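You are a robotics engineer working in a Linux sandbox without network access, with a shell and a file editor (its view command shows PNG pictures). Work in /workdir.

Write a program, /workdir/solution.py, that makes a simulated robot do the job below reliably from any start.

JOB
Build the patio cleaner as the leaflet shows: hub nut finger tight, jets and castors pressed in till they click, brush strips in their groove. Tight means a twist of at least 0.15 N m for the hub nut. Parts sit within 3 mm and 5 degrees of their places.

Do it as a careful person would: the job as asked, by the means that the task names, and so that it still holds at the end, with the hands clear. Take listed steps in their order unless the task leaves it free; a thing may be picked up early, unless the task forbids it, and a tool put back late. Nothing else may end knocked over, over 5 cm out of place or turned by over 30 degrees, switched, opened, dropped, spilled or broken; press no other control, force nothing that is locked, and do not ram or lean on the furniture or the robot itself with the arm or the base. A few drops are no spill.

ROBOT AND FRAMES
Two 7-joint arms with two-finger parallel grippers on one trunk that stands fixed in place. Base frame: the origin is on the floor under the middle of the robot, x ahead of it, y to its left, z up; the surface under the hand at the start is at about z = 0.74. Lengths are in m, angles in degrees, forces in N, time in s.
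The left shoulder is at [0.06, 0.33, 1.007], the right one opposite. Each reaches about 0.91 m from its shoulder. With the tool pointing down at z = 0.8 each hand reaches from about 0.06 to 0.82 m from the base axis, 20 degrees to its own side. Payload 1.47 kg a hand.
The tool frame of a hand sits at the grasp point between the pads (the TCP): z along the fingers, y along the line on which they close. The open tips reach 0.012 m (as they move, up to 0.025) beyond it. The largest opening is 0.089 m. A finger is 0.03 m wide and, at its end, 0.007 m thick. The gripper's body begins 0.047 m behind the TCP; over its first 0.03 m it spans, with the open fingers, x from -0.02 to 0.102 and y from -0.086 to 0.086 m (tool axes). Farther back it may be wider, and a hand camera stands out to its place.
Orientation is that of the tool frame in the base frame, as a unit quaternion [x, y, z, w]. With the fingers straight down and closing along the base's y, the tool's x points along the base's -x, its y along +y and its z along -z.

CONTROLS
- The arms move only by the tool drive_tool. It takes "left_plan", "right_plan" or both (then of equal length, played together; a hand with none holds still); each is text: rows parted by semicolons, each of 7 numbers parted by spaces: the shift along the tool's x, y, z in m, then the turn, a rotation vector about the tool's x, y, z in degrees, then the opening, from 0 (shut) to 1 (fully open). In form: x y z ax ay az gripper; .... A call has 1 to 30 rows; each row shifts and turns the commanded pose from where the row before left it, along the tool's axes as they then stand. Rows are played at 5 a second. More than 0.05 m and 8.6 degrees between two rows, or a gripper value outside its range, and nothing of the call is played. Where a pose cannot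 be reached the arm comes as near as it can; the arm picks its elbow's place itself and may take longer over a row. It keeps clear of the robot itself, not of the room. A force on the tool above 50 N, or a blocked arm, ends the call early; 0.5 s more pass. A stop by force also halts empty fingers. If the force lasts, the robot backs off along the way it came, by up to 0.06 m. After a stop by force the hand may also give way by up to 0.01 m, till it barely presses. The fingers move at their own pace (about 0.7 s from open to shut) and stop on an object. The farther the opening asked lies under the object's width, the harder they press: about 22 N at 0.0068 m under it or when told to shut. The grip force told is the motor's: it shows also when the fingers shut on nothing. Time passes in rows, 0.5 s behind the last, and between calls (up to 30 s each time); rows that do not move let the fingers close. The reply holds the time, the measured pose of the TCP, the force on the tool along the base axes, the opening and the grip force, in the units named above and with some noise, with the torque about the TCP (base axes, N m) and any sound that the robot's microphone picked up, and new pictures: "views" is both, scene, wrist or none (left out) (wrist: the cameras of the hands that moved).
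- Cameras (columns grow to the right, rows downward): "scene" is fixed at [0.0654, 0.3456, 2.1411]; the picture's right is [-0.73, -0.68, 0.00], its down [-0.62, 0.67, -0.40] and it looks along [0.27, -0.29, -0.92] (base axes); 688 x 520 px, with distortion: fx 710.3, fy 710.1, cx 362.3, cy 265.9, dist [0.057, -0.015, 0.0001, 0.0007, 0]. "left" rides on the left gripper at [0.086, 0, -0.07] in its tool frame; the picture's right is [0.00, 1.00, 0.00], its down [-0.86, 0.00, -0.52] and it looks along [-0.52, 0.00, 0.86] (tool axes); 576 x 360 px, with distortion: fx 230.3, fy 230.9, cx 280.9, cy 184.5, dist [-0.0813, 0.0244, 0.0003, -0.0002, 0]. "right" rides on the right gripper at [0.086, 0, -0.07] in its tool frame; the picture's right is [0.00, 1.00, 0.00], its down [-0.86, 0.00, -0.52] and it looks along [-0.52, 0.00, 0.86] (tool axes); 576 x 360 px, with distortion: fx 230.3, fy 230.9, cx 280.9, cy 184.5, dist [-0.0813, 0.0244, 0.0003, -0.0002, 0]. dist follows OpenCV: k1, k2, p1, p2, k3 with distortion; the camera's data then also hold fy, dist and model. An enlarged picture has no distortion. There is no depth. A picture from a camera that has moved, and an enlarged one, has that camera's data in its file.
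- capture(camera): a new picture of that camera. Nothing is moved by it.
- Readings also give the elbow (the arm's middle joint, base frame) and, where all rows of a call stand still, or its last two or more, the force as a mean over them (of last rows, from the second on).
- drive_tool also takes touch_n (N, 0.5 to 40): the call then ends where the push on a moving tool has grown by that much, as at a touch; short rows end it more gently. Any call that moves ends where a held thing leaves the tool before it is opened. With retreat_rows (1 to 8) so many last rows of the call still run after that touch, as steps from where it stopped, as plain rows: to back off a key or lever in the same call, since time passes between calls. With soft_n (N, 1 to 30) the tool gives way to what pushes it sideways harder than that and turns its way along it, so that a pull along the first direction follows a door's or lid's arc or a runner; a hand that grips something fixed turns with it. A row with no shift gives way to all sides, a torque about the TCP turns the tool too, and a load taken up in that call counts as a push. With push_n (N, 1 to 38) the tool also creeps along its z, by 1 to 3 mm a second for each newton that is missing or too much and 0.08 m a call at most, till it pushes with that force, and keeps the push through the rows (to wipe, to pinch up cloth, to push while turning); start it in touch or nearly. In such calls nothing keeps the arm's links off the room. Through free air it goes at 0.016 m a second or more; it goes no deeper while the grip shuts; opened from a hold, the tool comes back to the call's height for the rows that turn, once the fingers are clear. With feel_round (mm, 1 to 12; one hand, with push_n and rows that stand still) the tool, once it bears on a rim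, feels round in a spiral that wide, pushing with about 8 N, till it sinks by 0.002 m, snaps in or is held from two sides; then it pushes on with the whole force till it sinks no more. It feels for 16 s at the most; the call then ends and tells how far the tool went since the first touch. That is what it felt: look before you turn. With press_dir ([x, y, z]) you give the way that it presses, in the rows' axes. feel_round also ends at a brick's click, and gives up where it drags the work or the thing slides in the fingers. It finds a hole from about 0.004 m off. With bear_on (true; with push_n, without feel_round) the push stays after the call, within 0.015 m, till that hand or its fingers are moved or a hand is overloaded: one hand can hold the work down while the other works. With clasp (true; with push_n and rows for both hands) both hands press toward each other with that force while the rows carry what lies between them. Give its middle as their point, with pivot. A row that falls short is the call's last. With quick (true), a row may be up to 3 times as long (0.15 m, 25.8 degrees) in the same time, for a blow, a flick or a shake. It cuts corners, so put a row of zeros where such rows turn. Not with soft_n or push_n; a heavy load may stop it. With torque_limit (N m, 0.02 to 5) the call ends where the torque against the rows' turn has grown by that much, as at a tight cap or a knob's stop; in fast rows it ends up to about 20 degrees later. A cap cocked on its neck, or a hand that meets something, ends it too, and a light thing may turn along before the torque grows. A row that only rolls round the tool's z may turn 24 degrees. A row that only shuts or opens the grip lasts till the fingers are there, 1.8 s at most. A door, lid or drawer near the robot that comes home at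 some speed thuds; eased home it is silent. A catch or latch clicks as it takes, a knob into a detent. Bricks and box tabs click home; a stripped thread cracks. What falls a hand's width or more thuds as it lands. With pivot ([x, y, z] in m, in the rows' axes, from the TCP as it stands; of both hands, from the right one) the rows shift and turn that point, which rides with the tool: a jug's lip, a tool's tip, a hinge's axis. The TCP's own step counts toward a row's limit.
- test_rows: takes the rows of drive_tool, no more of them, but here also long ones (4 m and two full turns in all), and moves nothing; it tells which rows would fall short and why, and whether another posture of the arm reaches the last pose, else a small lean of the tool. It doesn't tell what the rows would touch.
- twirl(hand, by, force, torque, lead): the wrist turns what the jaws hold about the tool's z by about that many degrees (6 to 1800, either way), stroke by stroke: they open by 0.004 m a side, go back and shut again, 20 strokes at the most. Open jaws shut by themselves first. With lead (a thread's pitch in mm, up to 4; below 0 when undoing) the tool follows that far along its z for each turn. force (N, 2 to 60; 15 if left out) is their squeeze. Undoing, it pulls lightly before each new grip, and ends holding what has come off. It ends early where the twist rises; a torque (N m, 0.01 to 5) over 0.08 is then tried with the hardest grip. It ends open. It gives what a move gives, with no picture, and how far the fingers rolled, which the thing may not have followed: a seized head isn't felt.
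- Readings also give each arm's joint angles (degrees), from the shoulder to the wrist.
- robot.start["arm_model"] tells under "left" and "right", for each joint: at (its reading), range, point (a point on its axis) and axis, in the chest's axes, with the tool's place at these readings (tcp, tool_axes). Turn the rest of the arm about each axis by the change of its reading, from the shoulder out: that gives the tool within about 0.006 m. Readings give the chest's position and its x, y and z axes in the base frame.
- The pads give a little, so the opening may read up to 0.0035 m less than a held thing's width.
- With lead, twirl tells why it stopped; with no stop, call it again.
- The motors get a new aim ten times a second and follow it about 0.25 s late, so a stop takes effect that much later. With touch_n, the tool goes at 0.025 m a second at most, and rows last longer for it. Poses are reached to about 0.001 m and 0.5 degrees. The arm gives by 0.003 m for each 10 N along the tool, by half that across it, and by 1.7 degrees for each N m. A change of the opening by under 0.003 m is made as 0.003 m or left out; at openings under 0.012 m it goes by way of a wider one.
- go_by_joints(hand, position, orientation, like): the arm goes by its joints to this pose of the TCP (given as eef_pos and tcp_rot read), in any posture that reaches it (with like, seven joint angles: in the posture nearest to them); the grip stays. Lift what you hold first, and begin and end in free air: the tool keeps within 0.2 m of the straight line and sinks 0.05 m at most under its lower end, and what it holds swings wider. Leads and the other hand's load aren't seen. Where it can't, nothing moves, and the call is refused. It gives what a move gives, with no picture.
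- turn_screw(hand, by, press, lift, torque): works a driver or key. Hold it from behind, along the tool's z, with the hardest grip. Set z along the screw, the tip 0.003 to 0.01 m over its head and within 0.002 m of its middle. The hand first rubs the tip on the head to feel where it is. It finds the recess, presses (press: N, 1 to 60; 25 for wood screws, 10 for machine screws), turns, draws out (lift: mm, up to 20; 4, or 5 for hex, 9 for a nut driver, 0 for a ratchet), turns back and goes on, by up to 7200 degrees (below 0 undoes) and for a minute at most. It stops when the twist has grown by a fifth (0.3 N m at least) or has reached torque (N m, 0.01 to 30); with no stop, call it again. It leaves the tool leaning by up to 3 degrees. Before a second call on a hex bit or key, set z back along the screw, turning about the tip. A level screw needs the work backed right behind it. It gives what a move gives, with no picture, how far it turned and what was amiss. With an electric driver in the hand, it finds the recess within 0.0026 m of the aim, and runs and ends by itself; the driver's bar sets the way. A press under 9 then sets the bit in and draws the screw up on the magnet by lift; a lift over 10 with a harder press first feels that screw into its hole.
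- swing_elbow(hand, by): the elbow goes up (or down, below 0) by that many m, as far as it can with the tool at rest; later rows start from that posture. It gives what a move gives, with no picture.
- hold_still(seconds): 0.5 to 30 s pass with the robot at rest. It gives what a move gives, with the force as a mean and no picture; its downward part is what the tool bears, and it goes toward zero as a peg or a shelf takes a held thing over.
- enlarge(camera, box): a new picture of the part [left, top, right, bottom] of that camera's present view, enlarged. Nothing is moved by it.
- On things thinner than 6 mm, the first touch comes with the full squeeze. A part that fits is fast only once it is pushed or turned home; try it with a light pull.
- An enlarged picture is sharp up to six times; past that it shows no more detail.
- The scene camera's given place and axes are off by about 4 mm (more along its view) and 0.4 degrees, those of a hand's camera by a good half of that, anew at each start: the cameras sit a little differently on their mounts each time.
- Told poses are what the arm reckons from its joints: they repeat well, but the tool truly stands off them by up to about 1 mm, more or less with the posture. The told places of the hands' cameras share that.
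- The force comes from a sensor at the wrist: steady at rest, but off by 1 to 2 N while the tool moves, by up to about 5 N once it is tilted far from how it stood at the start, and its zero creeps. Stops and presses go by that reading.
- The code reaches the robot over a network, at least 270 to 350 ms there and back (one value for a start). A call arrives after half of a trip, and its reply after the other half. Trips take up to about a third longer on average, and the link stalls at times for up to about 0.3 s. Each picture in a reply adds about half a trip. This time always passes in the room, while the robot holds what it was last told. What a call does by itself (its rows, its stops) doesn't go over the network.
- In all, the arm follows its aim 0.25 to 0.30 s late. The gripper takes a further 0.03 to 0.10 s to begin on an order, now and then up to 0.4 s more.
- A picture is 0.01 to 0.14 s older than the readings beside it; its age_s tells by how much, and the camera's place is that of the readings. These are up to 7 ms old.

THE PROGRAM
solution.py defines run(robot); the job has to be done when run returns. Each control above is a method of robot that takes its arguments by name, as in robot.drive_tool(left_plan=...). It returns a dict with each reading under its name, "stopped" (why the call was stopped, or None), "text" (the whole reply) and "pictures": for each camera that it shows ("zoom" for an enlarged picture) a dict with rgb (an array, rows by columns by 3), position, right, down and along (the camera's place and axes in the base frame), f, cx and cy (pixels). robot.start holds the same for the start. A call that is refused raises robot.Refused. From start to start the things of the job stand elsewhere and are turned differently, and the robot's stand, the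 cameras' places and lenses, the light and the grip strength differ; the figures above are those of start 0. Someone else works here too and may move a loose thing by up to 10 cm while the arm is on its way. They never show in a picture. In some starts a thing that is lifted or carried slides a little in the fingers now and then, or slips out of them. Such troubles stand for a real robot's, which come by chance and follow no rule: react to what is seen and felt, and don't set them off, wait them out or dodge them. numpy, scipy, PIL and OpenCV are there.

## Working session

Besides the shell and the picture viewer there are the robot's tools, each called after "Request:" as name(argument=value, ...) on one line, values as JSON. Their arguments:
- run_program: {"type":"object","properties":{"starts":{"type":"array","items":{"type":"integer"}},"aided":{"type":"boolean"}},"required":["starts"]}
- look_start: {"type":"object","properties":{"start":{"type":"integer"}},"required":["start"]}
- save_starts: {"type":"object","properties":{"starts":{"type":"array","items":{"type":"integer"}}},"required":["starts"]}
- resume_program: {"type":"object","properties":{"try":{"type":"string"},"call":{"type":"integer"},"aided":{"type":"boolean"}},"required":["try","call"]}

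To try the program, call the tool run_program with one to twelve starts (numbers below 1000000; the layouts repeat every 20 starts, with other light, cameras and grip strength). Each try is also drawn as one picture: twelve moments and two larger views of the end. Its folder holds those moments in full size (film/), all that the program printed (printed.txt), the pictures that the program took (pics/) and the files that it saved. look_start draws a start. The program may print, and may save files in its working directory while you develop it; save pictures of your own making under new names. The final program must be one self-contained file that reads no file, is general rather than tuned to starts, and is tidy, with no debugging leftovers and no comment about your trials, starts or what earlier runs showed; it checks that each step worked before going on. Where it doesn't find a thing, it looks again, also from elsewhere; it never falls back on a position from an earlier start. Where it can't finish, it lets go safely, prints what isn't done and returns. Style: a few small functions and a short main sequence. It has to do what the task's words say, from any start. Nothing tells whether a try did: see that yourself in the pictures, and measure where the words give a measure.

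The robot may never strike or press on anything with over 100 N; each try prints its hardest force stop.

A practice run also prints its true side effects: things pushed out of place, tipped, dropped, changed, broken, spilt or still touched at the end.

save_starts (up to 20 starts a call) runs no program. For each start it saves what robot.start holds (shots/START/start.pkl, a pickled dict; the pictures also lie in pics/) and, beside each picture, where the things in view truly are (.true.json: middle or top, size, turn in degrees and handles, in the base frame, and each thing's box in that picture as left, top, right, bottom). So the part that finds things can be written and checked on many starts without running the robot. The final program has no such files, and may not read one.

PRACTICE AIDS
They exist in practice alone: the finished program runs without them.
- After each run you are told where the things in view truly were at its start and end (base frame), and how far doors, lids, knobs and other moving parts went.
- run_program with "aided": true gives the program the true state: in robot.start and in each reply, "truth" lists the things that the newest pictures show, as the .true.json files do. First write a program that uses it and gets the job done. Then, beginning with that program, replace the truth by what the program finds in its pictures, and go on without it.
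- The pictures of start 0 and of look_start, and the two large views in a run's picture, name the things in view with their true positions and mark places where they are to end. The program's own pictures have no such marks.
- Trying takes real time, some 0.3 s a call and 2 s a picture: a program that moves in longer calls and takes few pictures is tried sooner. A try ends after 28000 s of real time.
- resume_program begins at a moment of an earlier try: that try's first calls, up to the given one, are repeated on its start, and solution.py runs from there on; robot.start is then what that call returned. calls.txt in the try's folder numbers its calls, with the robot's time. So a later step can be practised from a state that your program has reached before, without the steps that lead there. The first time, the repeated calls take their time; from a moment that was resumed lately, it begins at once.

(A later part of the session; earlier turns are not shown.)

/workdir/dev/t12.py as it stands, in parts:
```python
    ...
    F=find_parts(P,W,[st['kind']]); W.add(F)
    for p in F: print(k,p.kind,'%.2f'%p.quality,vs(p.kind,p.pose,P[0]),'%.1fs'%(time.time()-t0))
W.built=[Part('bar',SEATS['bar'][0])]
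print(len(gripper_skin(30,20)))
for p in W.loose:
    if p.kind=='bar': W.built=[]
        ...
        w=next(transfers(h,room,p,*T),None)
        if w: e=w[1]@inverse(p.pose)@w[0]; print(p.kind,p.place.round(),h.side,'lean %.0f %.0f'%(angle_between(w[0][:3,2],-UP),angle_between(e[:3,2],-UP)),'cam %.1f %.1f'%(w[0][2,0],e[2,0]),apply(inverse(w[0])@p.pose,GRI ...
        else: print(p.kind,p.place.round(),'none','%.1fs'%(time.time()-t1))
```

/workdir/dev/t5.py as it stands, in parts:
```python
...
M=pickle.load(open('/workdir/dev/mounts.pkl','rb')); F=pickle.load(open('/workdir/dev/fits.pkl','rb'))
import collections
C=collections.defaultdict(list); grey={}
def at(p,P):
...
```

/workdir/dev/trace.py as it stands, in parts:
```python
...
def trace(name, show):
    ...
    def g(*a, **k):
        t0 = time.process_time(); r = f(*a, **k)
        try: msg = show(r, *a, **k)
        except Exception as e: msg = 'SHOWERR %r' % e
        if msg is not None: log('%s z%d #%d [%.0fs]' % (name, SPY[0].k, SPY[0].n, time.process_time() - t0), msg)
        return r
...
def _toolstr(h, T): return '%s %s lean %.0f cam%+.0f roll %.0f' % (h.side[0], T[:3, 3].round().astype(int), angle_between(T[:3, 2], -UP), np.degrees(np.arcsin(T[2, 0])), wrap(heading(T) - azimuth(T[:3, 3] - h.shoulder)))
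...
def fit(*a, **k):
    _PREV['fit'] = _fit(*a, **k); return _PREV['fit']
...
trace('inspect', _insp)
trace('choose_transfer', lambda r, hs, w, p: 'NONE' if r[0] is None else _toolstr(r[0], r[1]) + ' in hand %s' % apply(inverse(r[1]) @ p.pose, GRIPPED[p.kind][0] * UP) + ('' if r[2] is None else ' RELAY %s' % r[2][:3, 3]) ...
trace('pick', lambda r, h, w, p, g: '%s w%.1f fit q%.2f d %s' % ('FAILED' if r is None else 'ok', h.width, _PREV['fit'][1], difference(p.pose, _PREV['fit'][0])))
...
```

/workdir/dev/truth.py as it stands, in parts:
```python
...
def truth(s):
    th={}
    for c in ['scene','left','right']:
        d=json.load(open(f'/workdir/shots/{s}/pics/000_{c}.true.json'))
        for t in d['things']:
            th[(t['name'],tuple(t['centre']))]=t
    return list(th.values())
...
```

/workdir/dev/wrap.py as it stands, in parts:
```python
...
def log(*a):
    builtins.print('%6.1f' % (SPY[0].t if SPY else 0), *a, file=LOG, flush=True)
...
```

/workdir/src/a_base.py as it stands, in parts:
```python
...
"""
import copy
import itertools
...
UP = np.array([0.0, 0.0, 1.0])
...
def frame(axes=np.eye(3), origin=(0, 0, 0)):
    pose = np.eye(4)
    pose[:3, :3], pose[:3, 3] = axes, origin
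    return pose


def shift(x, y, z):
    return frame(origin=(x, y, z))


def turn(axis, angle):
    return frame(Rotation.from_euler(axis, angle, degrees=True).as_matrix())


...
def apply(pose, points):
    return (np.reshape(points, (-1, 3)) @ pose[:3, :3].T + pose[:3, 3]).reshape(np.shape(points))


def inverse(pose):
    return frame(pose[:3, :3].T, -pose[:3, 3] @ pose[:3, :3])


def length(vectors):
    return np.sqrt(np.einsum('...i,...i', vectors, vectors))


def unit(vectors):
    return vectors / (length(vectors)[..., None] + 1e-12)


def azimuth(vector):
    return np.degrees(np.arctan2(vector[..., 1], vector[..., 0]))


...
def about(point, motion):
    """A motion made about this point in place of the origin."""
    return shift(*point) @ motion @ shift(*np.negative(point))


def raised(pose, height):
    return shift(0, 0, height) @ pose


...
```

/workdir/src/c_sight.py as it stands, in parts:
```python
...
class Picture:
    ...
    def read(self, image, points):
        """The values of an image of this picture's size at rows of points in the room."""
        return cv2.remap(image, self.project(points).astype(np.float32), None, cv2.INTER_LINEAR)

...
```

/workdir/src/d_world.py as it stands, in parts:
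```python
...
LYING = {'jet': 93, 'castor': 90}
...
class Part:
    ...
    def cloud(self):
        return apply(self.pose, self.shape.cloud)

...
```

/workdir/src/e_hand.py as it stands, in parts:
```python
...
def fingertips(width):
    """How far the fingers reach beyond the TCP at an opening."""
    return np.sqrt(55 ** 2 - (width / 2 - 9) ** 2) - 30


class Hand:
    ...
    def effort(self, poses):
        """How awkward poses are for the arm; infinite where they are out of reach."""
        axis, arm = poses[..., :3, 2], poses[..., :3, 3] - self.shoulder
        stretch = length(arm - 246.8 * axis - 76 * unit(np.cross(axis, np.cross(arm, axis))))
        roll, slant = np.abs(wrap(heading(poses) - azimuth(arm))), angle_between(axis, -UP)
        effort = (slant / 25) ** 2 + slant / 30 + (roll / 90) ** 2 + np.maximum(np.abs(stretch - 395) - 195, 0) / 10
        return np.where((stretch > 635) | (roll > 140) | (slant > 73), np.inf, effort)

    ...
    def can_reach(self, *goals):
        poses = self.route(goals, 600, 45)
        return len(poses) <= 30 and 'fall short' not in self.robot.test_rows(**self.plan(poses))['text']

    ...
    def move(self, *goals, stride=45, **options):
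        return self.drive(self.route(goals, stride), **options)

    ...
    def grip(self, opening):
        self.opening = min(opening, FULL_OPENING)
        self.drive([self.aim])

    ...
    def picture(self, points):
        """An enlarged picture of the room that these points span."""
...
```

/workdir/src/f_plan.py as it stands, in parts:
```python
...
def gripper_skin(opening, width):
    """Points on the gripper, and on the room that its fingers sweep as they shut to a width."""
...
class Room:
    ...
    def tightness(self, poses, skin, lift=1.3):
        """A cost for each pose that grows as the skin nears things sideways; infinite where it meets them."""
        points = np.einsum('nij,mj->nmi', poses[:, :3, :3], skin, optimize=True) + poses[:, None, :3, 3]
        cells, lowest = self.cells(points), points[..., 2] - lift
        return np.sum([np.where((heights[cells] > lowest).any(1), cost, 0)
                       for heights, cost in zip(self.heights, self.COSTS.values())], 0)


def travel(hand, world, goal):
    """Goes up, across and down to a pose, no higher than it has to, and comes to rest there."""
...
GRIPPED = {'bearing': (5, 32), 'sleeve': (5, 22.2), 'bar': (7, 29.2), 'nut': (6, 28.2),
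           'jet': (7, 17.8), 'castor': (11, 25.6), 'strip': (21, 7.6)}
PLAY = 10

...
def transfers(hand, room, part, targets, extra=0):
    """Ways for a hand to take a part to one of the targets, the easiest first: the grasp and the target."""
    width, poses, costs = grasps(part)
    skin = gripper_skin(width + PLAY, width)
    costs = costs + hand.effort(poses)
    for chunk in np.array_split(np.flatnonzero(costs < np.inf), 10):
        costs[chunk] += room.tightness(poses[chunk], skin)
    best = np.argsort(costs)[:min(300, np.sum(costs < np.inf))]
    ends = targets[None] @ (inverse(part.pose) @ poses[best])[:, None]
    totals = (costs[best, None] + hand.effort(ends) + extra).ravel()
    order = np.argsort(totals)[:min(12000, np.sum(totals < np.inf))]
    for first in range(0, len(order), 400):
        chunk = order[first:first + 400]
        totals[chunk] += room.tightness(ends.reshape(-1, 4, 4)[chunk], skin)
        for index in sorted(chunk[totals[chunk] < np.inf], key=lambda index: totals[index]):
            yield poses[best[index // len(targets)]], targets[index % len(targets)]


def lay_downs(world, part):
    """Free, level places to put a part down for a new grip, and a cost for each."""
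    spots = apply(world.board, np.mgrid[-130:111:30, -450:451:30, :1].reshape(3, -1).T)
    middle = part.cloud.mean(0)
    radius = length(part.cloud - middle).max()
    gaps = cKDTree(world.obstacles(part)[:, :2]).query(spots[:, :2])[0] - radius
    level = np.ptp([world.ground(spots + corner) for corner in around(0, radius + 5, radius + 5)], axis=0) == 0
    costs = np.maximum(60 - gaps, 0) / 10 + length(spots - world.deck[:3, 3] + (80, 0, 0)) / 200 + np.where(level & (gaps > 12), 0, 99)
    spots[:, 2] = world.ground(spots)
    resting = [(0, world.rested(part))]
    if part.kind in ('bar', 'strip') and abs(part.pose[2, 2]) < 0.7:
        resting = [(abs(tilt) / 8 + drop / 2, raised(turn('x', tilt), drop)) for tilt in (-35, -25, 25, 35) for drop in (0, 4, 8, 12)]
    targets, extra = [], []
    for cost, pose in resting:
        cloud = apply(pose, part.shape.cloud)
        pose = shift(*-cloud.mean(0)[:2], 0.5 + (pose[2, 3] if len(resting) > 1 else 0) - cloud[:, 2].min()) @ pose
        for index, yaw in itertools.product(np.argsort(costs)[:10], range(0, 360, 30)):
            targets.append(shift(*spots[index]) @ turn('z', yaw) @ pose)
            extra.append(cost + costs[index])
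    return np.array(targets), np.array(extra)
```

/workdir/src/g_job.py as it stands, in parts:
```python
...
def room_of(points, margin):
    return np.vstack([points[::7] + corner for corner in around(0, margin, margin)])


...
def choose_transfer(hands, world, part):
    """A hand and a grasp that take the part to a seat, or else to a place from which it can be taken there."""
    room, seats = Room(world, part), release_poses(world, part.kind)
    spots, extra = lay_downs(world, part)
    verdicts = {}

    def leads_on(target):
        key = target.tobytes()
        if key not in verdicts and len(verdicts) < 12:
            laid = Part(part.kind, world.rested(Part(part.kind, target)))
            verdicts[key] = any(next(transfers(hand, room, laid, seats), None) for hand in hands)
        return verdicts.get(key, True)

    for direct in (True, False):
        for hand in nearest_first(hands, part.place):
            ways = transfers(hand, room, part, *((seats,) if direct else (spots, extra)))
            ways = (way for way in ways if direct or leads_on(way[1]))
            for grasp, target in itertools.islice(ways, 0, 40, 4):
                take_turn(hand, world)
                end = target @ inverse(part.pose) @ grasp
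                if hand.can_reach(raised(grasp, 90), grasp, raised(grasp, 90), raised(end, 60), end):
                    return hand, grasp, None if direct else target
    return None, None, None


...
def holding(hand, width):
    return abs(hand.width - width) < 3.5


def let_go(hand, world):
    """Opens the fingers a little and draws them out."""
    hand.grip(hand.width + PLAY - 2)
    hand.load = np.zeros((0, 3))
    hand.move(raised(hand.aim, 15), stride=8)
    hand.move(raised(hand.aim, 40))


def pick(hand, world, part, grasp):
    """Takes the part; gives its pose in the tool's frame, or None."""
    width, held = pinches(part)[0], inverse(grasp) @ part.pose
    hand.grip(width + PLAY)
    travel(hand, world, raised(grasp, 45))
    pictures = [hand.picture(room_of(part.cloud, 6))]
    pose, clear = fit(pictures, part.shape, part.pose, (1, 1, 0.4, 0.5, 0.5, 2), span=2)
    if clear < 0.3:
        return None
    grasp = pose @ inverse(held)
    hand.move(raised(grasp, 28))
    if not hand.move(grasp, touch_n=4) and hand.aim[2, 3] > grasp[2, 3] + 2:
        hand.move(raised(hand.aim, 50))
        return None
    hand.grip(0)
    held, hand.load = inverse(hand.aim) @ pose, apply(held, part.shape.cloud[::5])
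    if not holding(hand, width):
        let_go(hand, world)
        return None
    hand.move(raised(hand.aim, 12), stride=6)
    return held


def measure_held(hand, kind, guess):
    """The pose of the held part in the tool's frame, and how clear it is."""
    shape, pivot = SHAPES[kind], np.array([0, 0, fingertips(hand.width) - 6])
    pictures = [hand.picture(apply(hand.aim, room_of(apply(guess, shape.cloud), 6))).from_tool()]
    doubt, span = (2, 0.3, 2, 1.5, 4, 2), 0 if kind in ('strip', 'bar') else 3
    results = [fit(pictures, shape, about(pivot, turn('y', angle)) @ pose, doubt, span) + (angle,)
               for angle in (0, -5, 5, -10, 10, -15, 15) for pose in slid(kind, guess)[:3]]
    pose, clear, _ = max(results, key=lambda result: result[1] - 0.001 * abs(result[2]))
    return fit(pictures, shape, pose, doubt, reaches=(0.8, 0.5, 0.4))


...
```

```bash
cd /workdir; python3 - <<'E'
s=open('src/f_plan.py').read()
a=s.index('PLAY = 10'); b=s.index('def lay_downs')
s=s[:a]+'''Grasp = collections.namedtuple('Grasp', 'pose width opening')


def pinches(part):
    """Kinds of grip, the best first: the width, and frames in the part whose y axis the fingers close along."""
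    height, width = GRIPPED[part.kind]
    up, (bottom, top) = part.pose[2, :3], np.percentile(part.shape.cloud[:, 2], (0, 100))
    endwise = top - bottom, [shift(0, 0, (top + bottom) / 2) @ turn('x', roll) for roll in (90, -90)]
    if part.kind in ('bar', 'strip'):
        arcs = (0, -10, 10, -20, 20) if part.kind == 'strip' else (0,)
        across = [about((0, -111, 0), turn('z', arc)) @ shift(0, 0, height) @ turn('z', yaw) for arc in arcs for yaw in (0, 180)]
        return [endwise if abs(up[1]) > abs(up[2]) else (width, across)]
    spins = [turn('z', azimuth(up) + yaw) for yaw in range(0, 360, 15)]
    stem = [(9.5, [shift(0, 0, bottom + 4) @ spin for spin in spins])] if part.kind in LYING else []
    return [(width, [shift(0, 0, height) @ spin for spin in spins]), endwise, *stem]


def grasp_poses(part, width, frames):
    """Tool poses that pinch the part at these frames, and a cost for each that grows with the risk of a slip."""
    steepest = 30 if part.kind in ('bar', 'strip') or part.pose[2, 2] > 0.95 else 70
    pads = list(itertools.product((0, -5, 5, -10, 10), (8, 5.5, 3)))
    offsets = np.array([shift(side, 0, depth - fingertips(width)) for side, depth in pads])
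    poses, costs = [], []
    for pinch in frames:
        _, across, _, middle = (part.pose @ pinch)[:3].T
        if abs(across[2]) < 0.3:
            along = unit(across * across[2] - UP)
            for slant in range(-steepest, steepest + 1, 10):
                poses.extend(frame(np.c_[np.cross(across, along), across, along], middle) @ turn('y', slant) @ offsets)
                costs.extend(abs(pinch[0, 3]) / 20 + 4 * abs(across[2]) + (side / 8) ** 2 + (8 - depth) / 4 for side, depth in pads)
    return np.reshape(poses, (-1, 4, 4)), np.array(costs)


def transfers(hand, room, part, targets, extra=0, stemless=False):
    """Ways for a hand to take a part to one of the targets, the easiest first: the grasp and the target."""
    for (width, frames), play in itertools.product(pinches(part)[:1 if stemless else 3], (10, 6.5, 3.5)):
        poses, costs = grasp_poses(part, width, frames)
        skin, costs = gripper_skin(width + play, width), costs + hand.effort(poses)
        for chunk in np.array_split(np.flatnonzero(costs < np.inf), 10):
            costs[chunk] += room.tightness(poses[chunk], skin)
        best = np.argsort(costs)[:min(300, np.sum(costs < np.inf))]
        ends = targets[None] @ (inverse(part.pose) @ poses[best])[:, None]
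        totals = (costs[best, None] + hand.effort(ends) + extra).ravel()
        order = np.argsort(totals)[:min(8000, np.sum(totals < np.inf))]
        for first in range(0, len(order), 400):
            chunk = order[first:first + 400]
            totals[chunk] += room.tightness(ends.reshape(-1, 4, 4)[chunk], gripper_skin(width + 8, width))
            for index in sorted(chunk[totals[chunk] < np.inf], key=lambda index: totals[index]):
                yield Grasp(poses[best[index // len(targets)]], width, width + play), targets[index % len(targets)]


'''+s[b:]
s=s.replace("def transfers(hand, room, part, targets, extra=0, stemless=False):","def transfers(hand, room, part, targets, extra=None):")
s=s.replace("pinches(part)[:1 if stemless else 3]","pinches(part)[:1 if extra is None else 3]").replace("hand.effort(ends) + extra)","hand.effort(ends) + (0 if extra is None else extra))")
s=s.replace("np.mgrid[-130:111:30, -450:451:30, :1]","np.mgrid[-150:111:37, -450:451:45, :1]")
s=s.replace("length(spots - world.deck[:3, 3] + (80, 0, 0)) / 200","length(spots - (middle + world.deck[:3, 3]) / 2) / 120")
open('src/f_plan.py','w').write(s)
s=open('src/a_base.py').read(); s=s.replace("import copy","import collections\nimport copy"); open('src/a_base.py','w').write(s)
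s=open('src/g_job.py').read()
s=s.replace("""                end = target @ inverse(part.pose) @ grasp
                if hand.can_reach(raised(grasp, 90), grasp, raised(grasp, 90), raised(end, 60), end):""","""                start, end = grasp.pose, target @ inverse(part.pose) @ grasp.pose
                if hand.can_reach(raised(start, 90), start, raised(start, 90), raised(end, 60), end):""")
a=s.index('    width, held = pinches(part)[0]'); b=s.index('def measure_held')
s=s[:a]+'''    held = inverse(grasp.pose) @ part.pose
    hand.grip(grasp.width + 14)
    travel(hand, world, raised(grasp.pose, 45))
    pictures = [hand.picture(room_of(part.cloud, 6))]
    pose, clear = fit(pictures, part.shape, part.pose, (1, 1, 0.4, 0.5, 0.5, 2), span=2)
    if clear < 0.3:
        return None
    goal = pose @ inverse(held)
    hand.grip(grasp.opening)
    hand.move(raised(goal, 28))
    if not hand.move(goal, stride=4, touch_n=4) and hand.aim[2, 3] > goal[2, 3] + 2:
        hand.move(raised(hand.aim, 50))
        return None
    hand.grip(0)
    held, hand.load = inverse(hand.aim) @ pose, apply(held, part.shape.cloud[::5])
    if not holding(hand, grasp.width):
        let_go(hand, world)
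        return None
    hand.move(raised(hand.aim, 12), stride=6)
    return held


'''+s[b:]
s=s.replace("PLAY - 2","8").replace("width + PLAY","width + 10")
open('src/g_job.py','w').write(s)
s=open('dev/trace.py').read()
s=s.replace("_toolstr(r[0], r[1]) + ' in hand %s' % apply(inverse(r[1]) @","_toolstr(r[0], r[1].pose) + ' w%.0f+%.0f' % (r[1].width, r[1].opening - r[1].width) + ' in hand %s' % apply(inverse(r[1].pose) @")
open('dev/trace.py','w').write(s)
s=open('dev/t12.py').read()
s=s.replace("if w: e=","if w: g=w[0]; print(g.width,g.opening,end=' '); w=(g.pose,w[1]); e=").replace("    for p in F: print(k,","    for p in []: print(k,").replace("for p in W.loose:","for p in [p for p in W.loose if p.kind in LYING]:")
open('dev/t12.py','w').write(s)
E
python3 dev/t12.py; python3 -c "
import sys; sys.path.insert(0,'dev')
from truth import *
print({t['name']:t['size'] for t in truth(3)})"; dev/mk.sh src/[a-g]_*.py dev/wrap.py dev/trace.py
```

```text
1546
17.8 27.8 jet [ 568. -302.  760.] right lean 40 53 cam -0.6 0.8 [10. -0. 22.] [445. -17. 800.] 0.1 0.1s
jet [ 481. -348.  759.] none 0.2s
9.5 16.0 jet [ 481. -348.  759.] right lean 40 40 cam 0.6 0.6 [-20.6   0.   11.3] [ 446. -551.  749.] 0.0 0.5s
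25.6 32.1 castor [ 609. -254.  753.] right lean 42 50 cam 0.6 -0.8 [-10.   -0.   21.9] [349.  -4. 795.] 0.0 0.2s
castor [ 571. -365.  763.] none 0.3s
25.6 32.1 castor [ 571. -365.  763.] right lean 0 0 cam 0.0 0.0 [-10.    0.   16.9] [ 411. -558.  753.] 0.0 0.4s
castor [ 479. -441.  763.] none 0.2s
41.6 51.6 castor [ 479. -441.  763.] right lean 10 10 cam 0.2 0.2 [ 5.  -5.3 20.7] [ 402. -559.  753.] 0.0 0.4s
{'ball bearing': [0.032, 0.032, 0.01], 'nylon sleeve': [0.022, 0.021, 0.01], 'spray bar': [0.184, 0.029, 0.016], 'brush strip': [0.145, 0.031, 0.031], 'hub nut': [0.028, 0.027, 0.013], 'water jet': [0.018, 0.018, 0.023], 'ball castor': [0.026, 0.026, 0.042], 'cleaner deck': [0.237, 0.237, 0.058], 'cleaner job board': [0.72, 0.31, 0.028]}
```

Request:
run_program(starts=[13], aided=true)

```text
start 13: the program ran to its end; ended at 1806 s after 774 calls; force stops 0; side effects: none; picture: runs/009_start13/film.png
truly, at the start (base frame, m): ball bearing middle [0.353, -0.153, 0.755], turned -30.0 degrees; nylon sleeve middle [0.519, -0.303, 0.755], turned 9.0 degrees; spray bar middle [0.427, -0.25, 0.758], turned -90.0 degrees; brush strip middle [0.383, 0.24, 0.766], turned -90.0 degrees; brush strip middle [0.445, 0.24, 0.766], turned -90.0 degrees; brush strip middle [0.507, 0.24, 0.766], turned -90.0 degrees; brush strip middle [0.595, 0.335, 0.766], turned -112.0 degrees; hub nut middle [0.341, -0.042, 0.757], turned -76.0 degrees; water jet middle [0.502, -0.146, 0.759], turned 24.0 degrees; water jet middle [0.349, -0.354, 0.759], turned -110.0 degrees; ball castor middle [0.656, -0.18, 0.753], turned -12.0 degrees; ball castor middle [0.614, -0.23, 0.764], turned -170.0 degrees; ball castor middle [0.468, -0.348, 0.764], turned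 156.0 degrees; ball castor middle [0.613, -0.321, 0.763], turned 174.0 degrees; cleaner deck middle [0.495, 0.0, 0.779], turned -90.0 degrees; cleaner job board middle [0.475, 0.0, 0.754], turned -90.0 degrees
truly, at the end (base frame, m): ball bearing middle [0.494, 0.009, 0.765], turned -60.0 degrees; nylon sleeve middle [0.494, 0.009, 0.775], turned 35.0 degrees; spray bar middle [0.494, 0.009, 0.788], turned -91.0 degrees; brush strip middle [0.396, 0.021, 0.8], turned 83.0 degrees; brush strip middle [0.592, -0.002, 0.8], turned -97.0 degrees; brush strip middle [0.505, 0.107, 0.8], turned -6.0 degrees; brush strip middle [0.483, -0.089, 0.8], turned 174.0 degrees; hub nut middle [0.494, 0.009, 0.804], turned -92.0 degrees; water jet middle [0.492, -0.074, 0.798], turned 148.0 degrees; water jet middle [0.349, -0.354, 0.759], turned -109.0 degrees; ball castor middle [0.601, 0.093, 0.799], turned 17.0 degrees; ball castor middle [0.578, -0.098, 0.799], turned -55.0 degrees; ball castor middle [0.387, -0.075, 0.799], turned 93.0 degrees; ball castor middle [0.41, 0.116, 0.799], turned 153.0 degrees
Not done: jet
Not done: jet
Not done: castor
```

```bash
cd /workdir; cat > dev/lg.sh <<'E'
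#!/bin/bash
# usage: lg.sh rundir from to [width]  (robot time window)
awk -v a=$2 -v b=$3 '($1+0>=a && $1+0<=b)' /workdir/runs/$1/log.txt | sed -E "s/ +/ /g; s/ \]/]/g; s/\[ /[/g; s/ q \[[^]]*\]//; s/\{'touch_n': ([0-9]+)\}/touch\1/; s/\[0s\] //" | grep -v -E "^ ?[0-9.]+ #[0-9]+ [lr] touch[0-9]+ .*\[\]$" | cut -c1-${4:-200}
E
chmod +x dev/lg.sh; dev/lg.sh 009_start13 0 640 230
```

```text
 24.5 find_workplace z2 #8 [2s] [493.6 3.3] [699.6 19.3] -8
 41.1 calibrate z5 #14 [1.8 0.5 -0.9 -0.1 0.2 0.] res 0.10 deck [495 0 779] err [0.2 0.3 0.] tilt 0/0 yaw -0.3/-90.0
 84.1 calibrate z11 #28 [0.1 0.2 1.2 -0. -0. -0.] res 0.09 deck [494 1 779] err [-1.3 1.1 0.] tilt 0/0 yaw 0.3/-90.0
 127.1 scan z17 #40 [43s] str(459,240)0.61 nut(340,-42)0.61 sle(518,-302)0.56 str(519,240)0.55 jet(501,-145)0.54 cas(611,-221)0.53 str(606,330)0.52 cas(611,-326)0.51 bea(353,-153)0.50 cas(653,-184)0.49 jet(347,-353)0.47 cas(279,14
 142.2 inspect z19 #45 [1s] bearing [352 -152 756] err [-0.5 0.8 0.5] tilt 0/0 yaw 92.5/-30.0 q0.74
 142.2 choose_transfer z19 #46 r [352 -152 777] lean 0 cam+0 roll 7 w32+10 in hand [-0. -0. 21.6]
 156.4 pick z20 #54 ok w31.6 fit q0.78 d [0. -0.4 -0.1 0.1 -0. -0.]
 159.3 measure_held z21 #56 bearing [494 1 827] err [-1. 0.6 -0.] tilt 0/0 yaw 75.3/-48.0 q0.79 slide [-0.6 0.6 0. 0.2 -0.2 0.]
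 159.3 follow_deck z22 #57 True deck [494 1 779] err [-1. 1. 0.3] tilt 0/0 yaw 0.5/-90.0
 164.2 measure_held z23 #59 bearing [495 0 829] err [-0.5 1.4 -0.3] tilt 0/0 yaw 135.4/12.0 q0.77 slide [-0. 0. 0. -0. 0. -0.]
 164.2 follow_deck z24 #60 True deck [494 1 779] err [-0.8 1.3 0.4] tilt 0/0 yaw 0.3/-90.0
 169.1 measure_held z25 #62 bearing [494 1 828] err [-0.4 0.4 0.3] tilt 0/0 yaw 75.8/-48.0 q0.78 slide [-0. -0. 0. 0. -0. 0.]
 169.1 follow_deck z26 #63 True deck [494 1 779] err [-1.1 1.2 0.4] tilt 0/0 yaw 0.4/-90.0
 169.1 line_up z26 #63 [2s] r [494 2 790] lean 0 cam+0 roll -16
 176.8 lower_in z26 #65 True off [0. 0. 0.]
 188.7 follow_deck z30 #75 [1s] True deck [494 2 779] err [-1.3 1.9 0.5] tilt 0/0 yaw 0.5/-90.0
 188.7 seat_error z30 #75 [2s] bearing [494 1 766] err [-0.7 1.3 1.] tilt 1/0 yaw 0.5/-53.0 q0.58 offset 1.1 tilt 0.5
 188.7 install z30 #75 [5s] ======== bearing True
 199.0 inspect z32 #80 [1s] sleeve [519 -302 756] err [-0.4 1.4 1.2] tilt 0/0 yaw 0.0/9.0 q0.74
 199.0 choose_transfer z32 #81 r [519 -302 778] lean 0 cam+0 roll 8 w22+10 in hand [0. -0. 22.]
 212.7 pick z33 #89 ok w21.3 fit q0.80 d [0.3 -0.1 -0.3 0.1 -0.1 0.]
 216.0 measure_held z34 #91 sleeve [492 1 827] err [-0.9 0.4 -0.8] tilt 1/0 yaw 31.0/40.0 q0.69 slide [-0.9 0.6 2.2 0.2 -0.7 0.]
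 216.0 follow_deck z35 #92 True deck [494 1 779] err [-1.1 1.2 0.1] tilt 0/0 yaw 0.3/-90.0
 216.0 line_up z35 #92 [1s] r [494 2 801] lean 1 cam+1 roll 4
 223.0 lower_in z35 #94 True off [0. 0. 0.]
 234.1 follow_deck z39 #104 [1s] True deck [494 2 780] err [-1.3 2.1 0.5] tilt 0/0 yaw 0.4/-90.0
 234.1 seat_error z39 #104 [2s] sleeve [494 2 777] err [-1. 0.6 1.7] tilt 1/0 yaw 0.4/41.0 q0.56 offset 1.1 tilt 0.6
 234.1 install z39 #104 [4s] ======== sleeve True
 244.2 inspect z41 #109 [2s] NONE for bar [426. -250. 750.] q0.38
 253.5 scan z43 #113 [7s] str(459,240)0.61 nut(340,-42)0.61 jet(500,-143)0.56 str(519,240)0.55 cas(611,-221)0.53 str(606,330)0.52 cas(611,-326)0.51 cas(653,-184)0.49 jet(346,-358)0.47 cas(279,147)0.45 bar(426,-249)0.37
 267.7 inspect z45 #118 [2s] bar [427 -249 759] err [-0.1 1.2 0.6] tilt 0/0 yaw 90.5/-90.0 q0.39
 267.7 choose_transfer z45 #119 r [427 -249 777] lean 0 cam+0 roll 78 w29+10 in hand [-0. 0. 19.2]
 283.1 pick z46 #127 ok w28.4 fit q0.53 d [-0.1 0.4 0.1 0.2 0. -0.1]
 286.2 measure_held z47 #129 [1s] bar [495 3 832] err [-0.5 1.8 0.6] tilt 1/0 yaw 90.3/-90.0 q0.49 slide [0.4 0.3 0. 0.8 0.4 -0.2]
 286.2 follow_deck z48 #130 True deck [494 2 779] err [-1.3 1.5 0.4] tilt 0/0 yaw 0.4/-90.0
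 286.2 line_up z48 #130 [1s] r [493 1 809] lean 1 cam-0 roll 53
 292.7 lower_in z48 #132 True off [0. 0. 0.]
 304.6 follow_deck z52 #142 [2s] True deck [494 2 780] err [-1.3 2.3 0.7] tilt 0/0 yaw 0.6/-90.0
 304.6 seat_error z52 #142 [6s] bar [494 1 789] err [-1. 1.4 1.4] tilt 0/0 yaw 90.9/-90.0 q0.44 offset 1.0 tilt 0.1
 304.6 install z52 #142 [18s] ======== bar True
 318.9 inspect z54 #147 [1s] nut [340 -41 758] err [-0.7 0.8 1.1] tilt 0/0 yaw 133.2/-76.0 q0.73
 318.9 choose_transfer z54 #148 r [340 -41 777] lean 0 cam+0 roll 2 w28+10 in hand [0. 0. 19.3]
 333.1 pick z55 #156 ok w28.1 fit q0.74 d [0.1 -0.4 -0.3 0.1 -0.1 0.]
 335.8 measure_held z56 #158 nut [493 2 830] err [-1.5 -0. 0.1] tilt 1/1 yaw 120.9/-89.0 q0.72 slide [-0.7 0.6 0.1 -0.3 -0.6 -0.]
 335.8 follow_deck z57 #159 True deck [494 1 779] err [-1.1 1. 0.2] tilt 0/0 yaw 0.3/-90.0
 335.8 line_up z57 #159 [1s] r [494 2 832] lean 1 cam+1 roll -3
 340.6 #161 r touch4 [493.8 1.4 832.1] w28.1 F [-0.4 0.2 0.1] ["stopped in row 4 (right hand): the force on the tool changed by as much as was asked; the commanded pose now lies on the row's line, as far along as t"]
 340.6 lower_in z57 #161 True off [-0.2 -0.2 0.5]
 384.1 #164 r twirl {'by': 720, 'force': 15, 'torque': 0.25, 'lead': 1.5} [494.2 0.6 829.8] w42.0 F [-0.3 0.3 0.2] ['fingers rolled: 720.0', 'strokes: 5']
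 434.2 #165 r twirl {'by': 720, 'force': 15, 'torque': 0.25, 'lead': 1.5} [492.7 -0.2 826.1] w42.0 F [-0.3 0.3 0.2] ['fingers rolled: 720.0', 'strokes: 5']
 482.9 #166 r twirl {'by': 720, 'force': 15, 'torque': 0.25, 'lead': 1.5} [492.7 -0.3 821.8] w41.7 F [-0.6 0.7 0.2] ['fingers rolled: 720.0', 'strokes: 5']
 502.6 #167 r twirl {'by': 720, 'force': 15, 'torque': 0.25, 'lead': 1.5} [492.8 -0.4 821.5] w40.8 F [-0.6 0.8 0.3] ['fingers rolled: 10.0', 'strokes: 2', 'stopped: the twist at the wrist rose to the torque asked for']
 503.9 screw_down z57 #168 True
 511.9 follow_deck z61 #175 [4s] True deck [493 0 779] err [-1. 1.9 0.3] tilt 0/0 yaw 0.5/-90.0
 511.9 seat_error z61 #175 [4s] nut [493 -1 805] err [-1. 1.3 1.] tilt 1/0 yaw 0.5/-86.0 q0.73 offset 1.9 tilt 1.2
 511.9 install z61 #175 [6s] ======== nut True
 524.5 inspect z63 #180 [1s] jet [502 -145 760] err [-1.3 0.8 0.9] tilt 93/93 yaw 38.6/24.0 q0.67
 524.5 choose_transfer z63 #181 r [512 -158 781] lean 50 cam+50 roll 108 w18+10 in hand [-10. -0. 22.]
 540.0 pick z64 #189 ok w16.8 fit q0.68 d [0.9 0.5 -0.1 0. 0. 0.]
 544.4 measure_held z65 #191 jet [493 -83 822] err [-1.7 2.3 0.8] tilt 2/0 yaw 75.7/157.0 q0.70 slide [1.2 0.5 0.3 -0.6 -1.6 0.9]
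 544.4 line_up z65 #191 r [474 -79 819] lean 41 cam-41 roll 136
 548.1 lower_in z65 #193 True off [0. 0. 0.]
 562.5 #200 r {'push_n': 15} [498.5 -83.7 828.1] w0.0 F [-1.5 -3. 14.9] ['heard: snap']
 564.9 #201 r {'push_n': 22} [500.2 -83.9 827.5] w0.0 F [-1.4 -5.3 23.2] []
 567.4 #202 r {'push_n': 29} [502. -83.6 827.] w0.0 F [-1. -6. 29.] []
 569.8 #203 r {'push_n': 36} [504. -83.2 826.6] w0.0 F [-0.5 -6.8 34.7] []
 570.9 press_home z65 #204 False
 579.0 follow_deck z69 #211 [4s] True deck [493 0 780] err [-1.4 1.1 0.5] tilt 0/0 yaw 0.4/-90.0
 579.0 seat_error z69 #211 [4s] jet [494 -84 802] err [-6.6 0.1 3.5] tilt 2/0 yaw 90.7/154.0 q0.23 offset 3.7 tilt 1.6
 592.6 scan z71 #216 [7s] str(459,240)0.61 str(519,240)0.55 jet(500,-72)0.54 cas(612,-222)0.54 str(606,330)0.52 cas(611,-326)0.51 cas(466,-353)0.50 cas(653,-184)0.49 jet(346,-358)0.47
 605.6 inspect z73 #221 NONE for jet [500. -72. 763.] q0.54
 614.5 scan z75 #225 [3s] str(459,240)0.61 jet(506,-86)0.56 cas(612,-222)0.56 str(519,240)0.55 str(606,330)0.52 cas(611,-326)0.51 cas(466,-353)0.50 cas(653,-184)0.49 jet(346,-358)0.47
 623.3 inspect z77 #230 NONE for jet [507. -87. 767.] q0.56
 631.2 scan z79 #234 [2s] str(459,240)0.61 cas(612,-222)0.56 str(519,240)0.55 jet(492,-82)0.52 str(606,330)0.52 cas(611,-326)0.51 cas(466,-353)0.50 cas(653,-184)0.49 jet(346,-358)0.47
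 639.9 inspect z81 #239 NONE for jet [492. -83. 765.] q0.52
```

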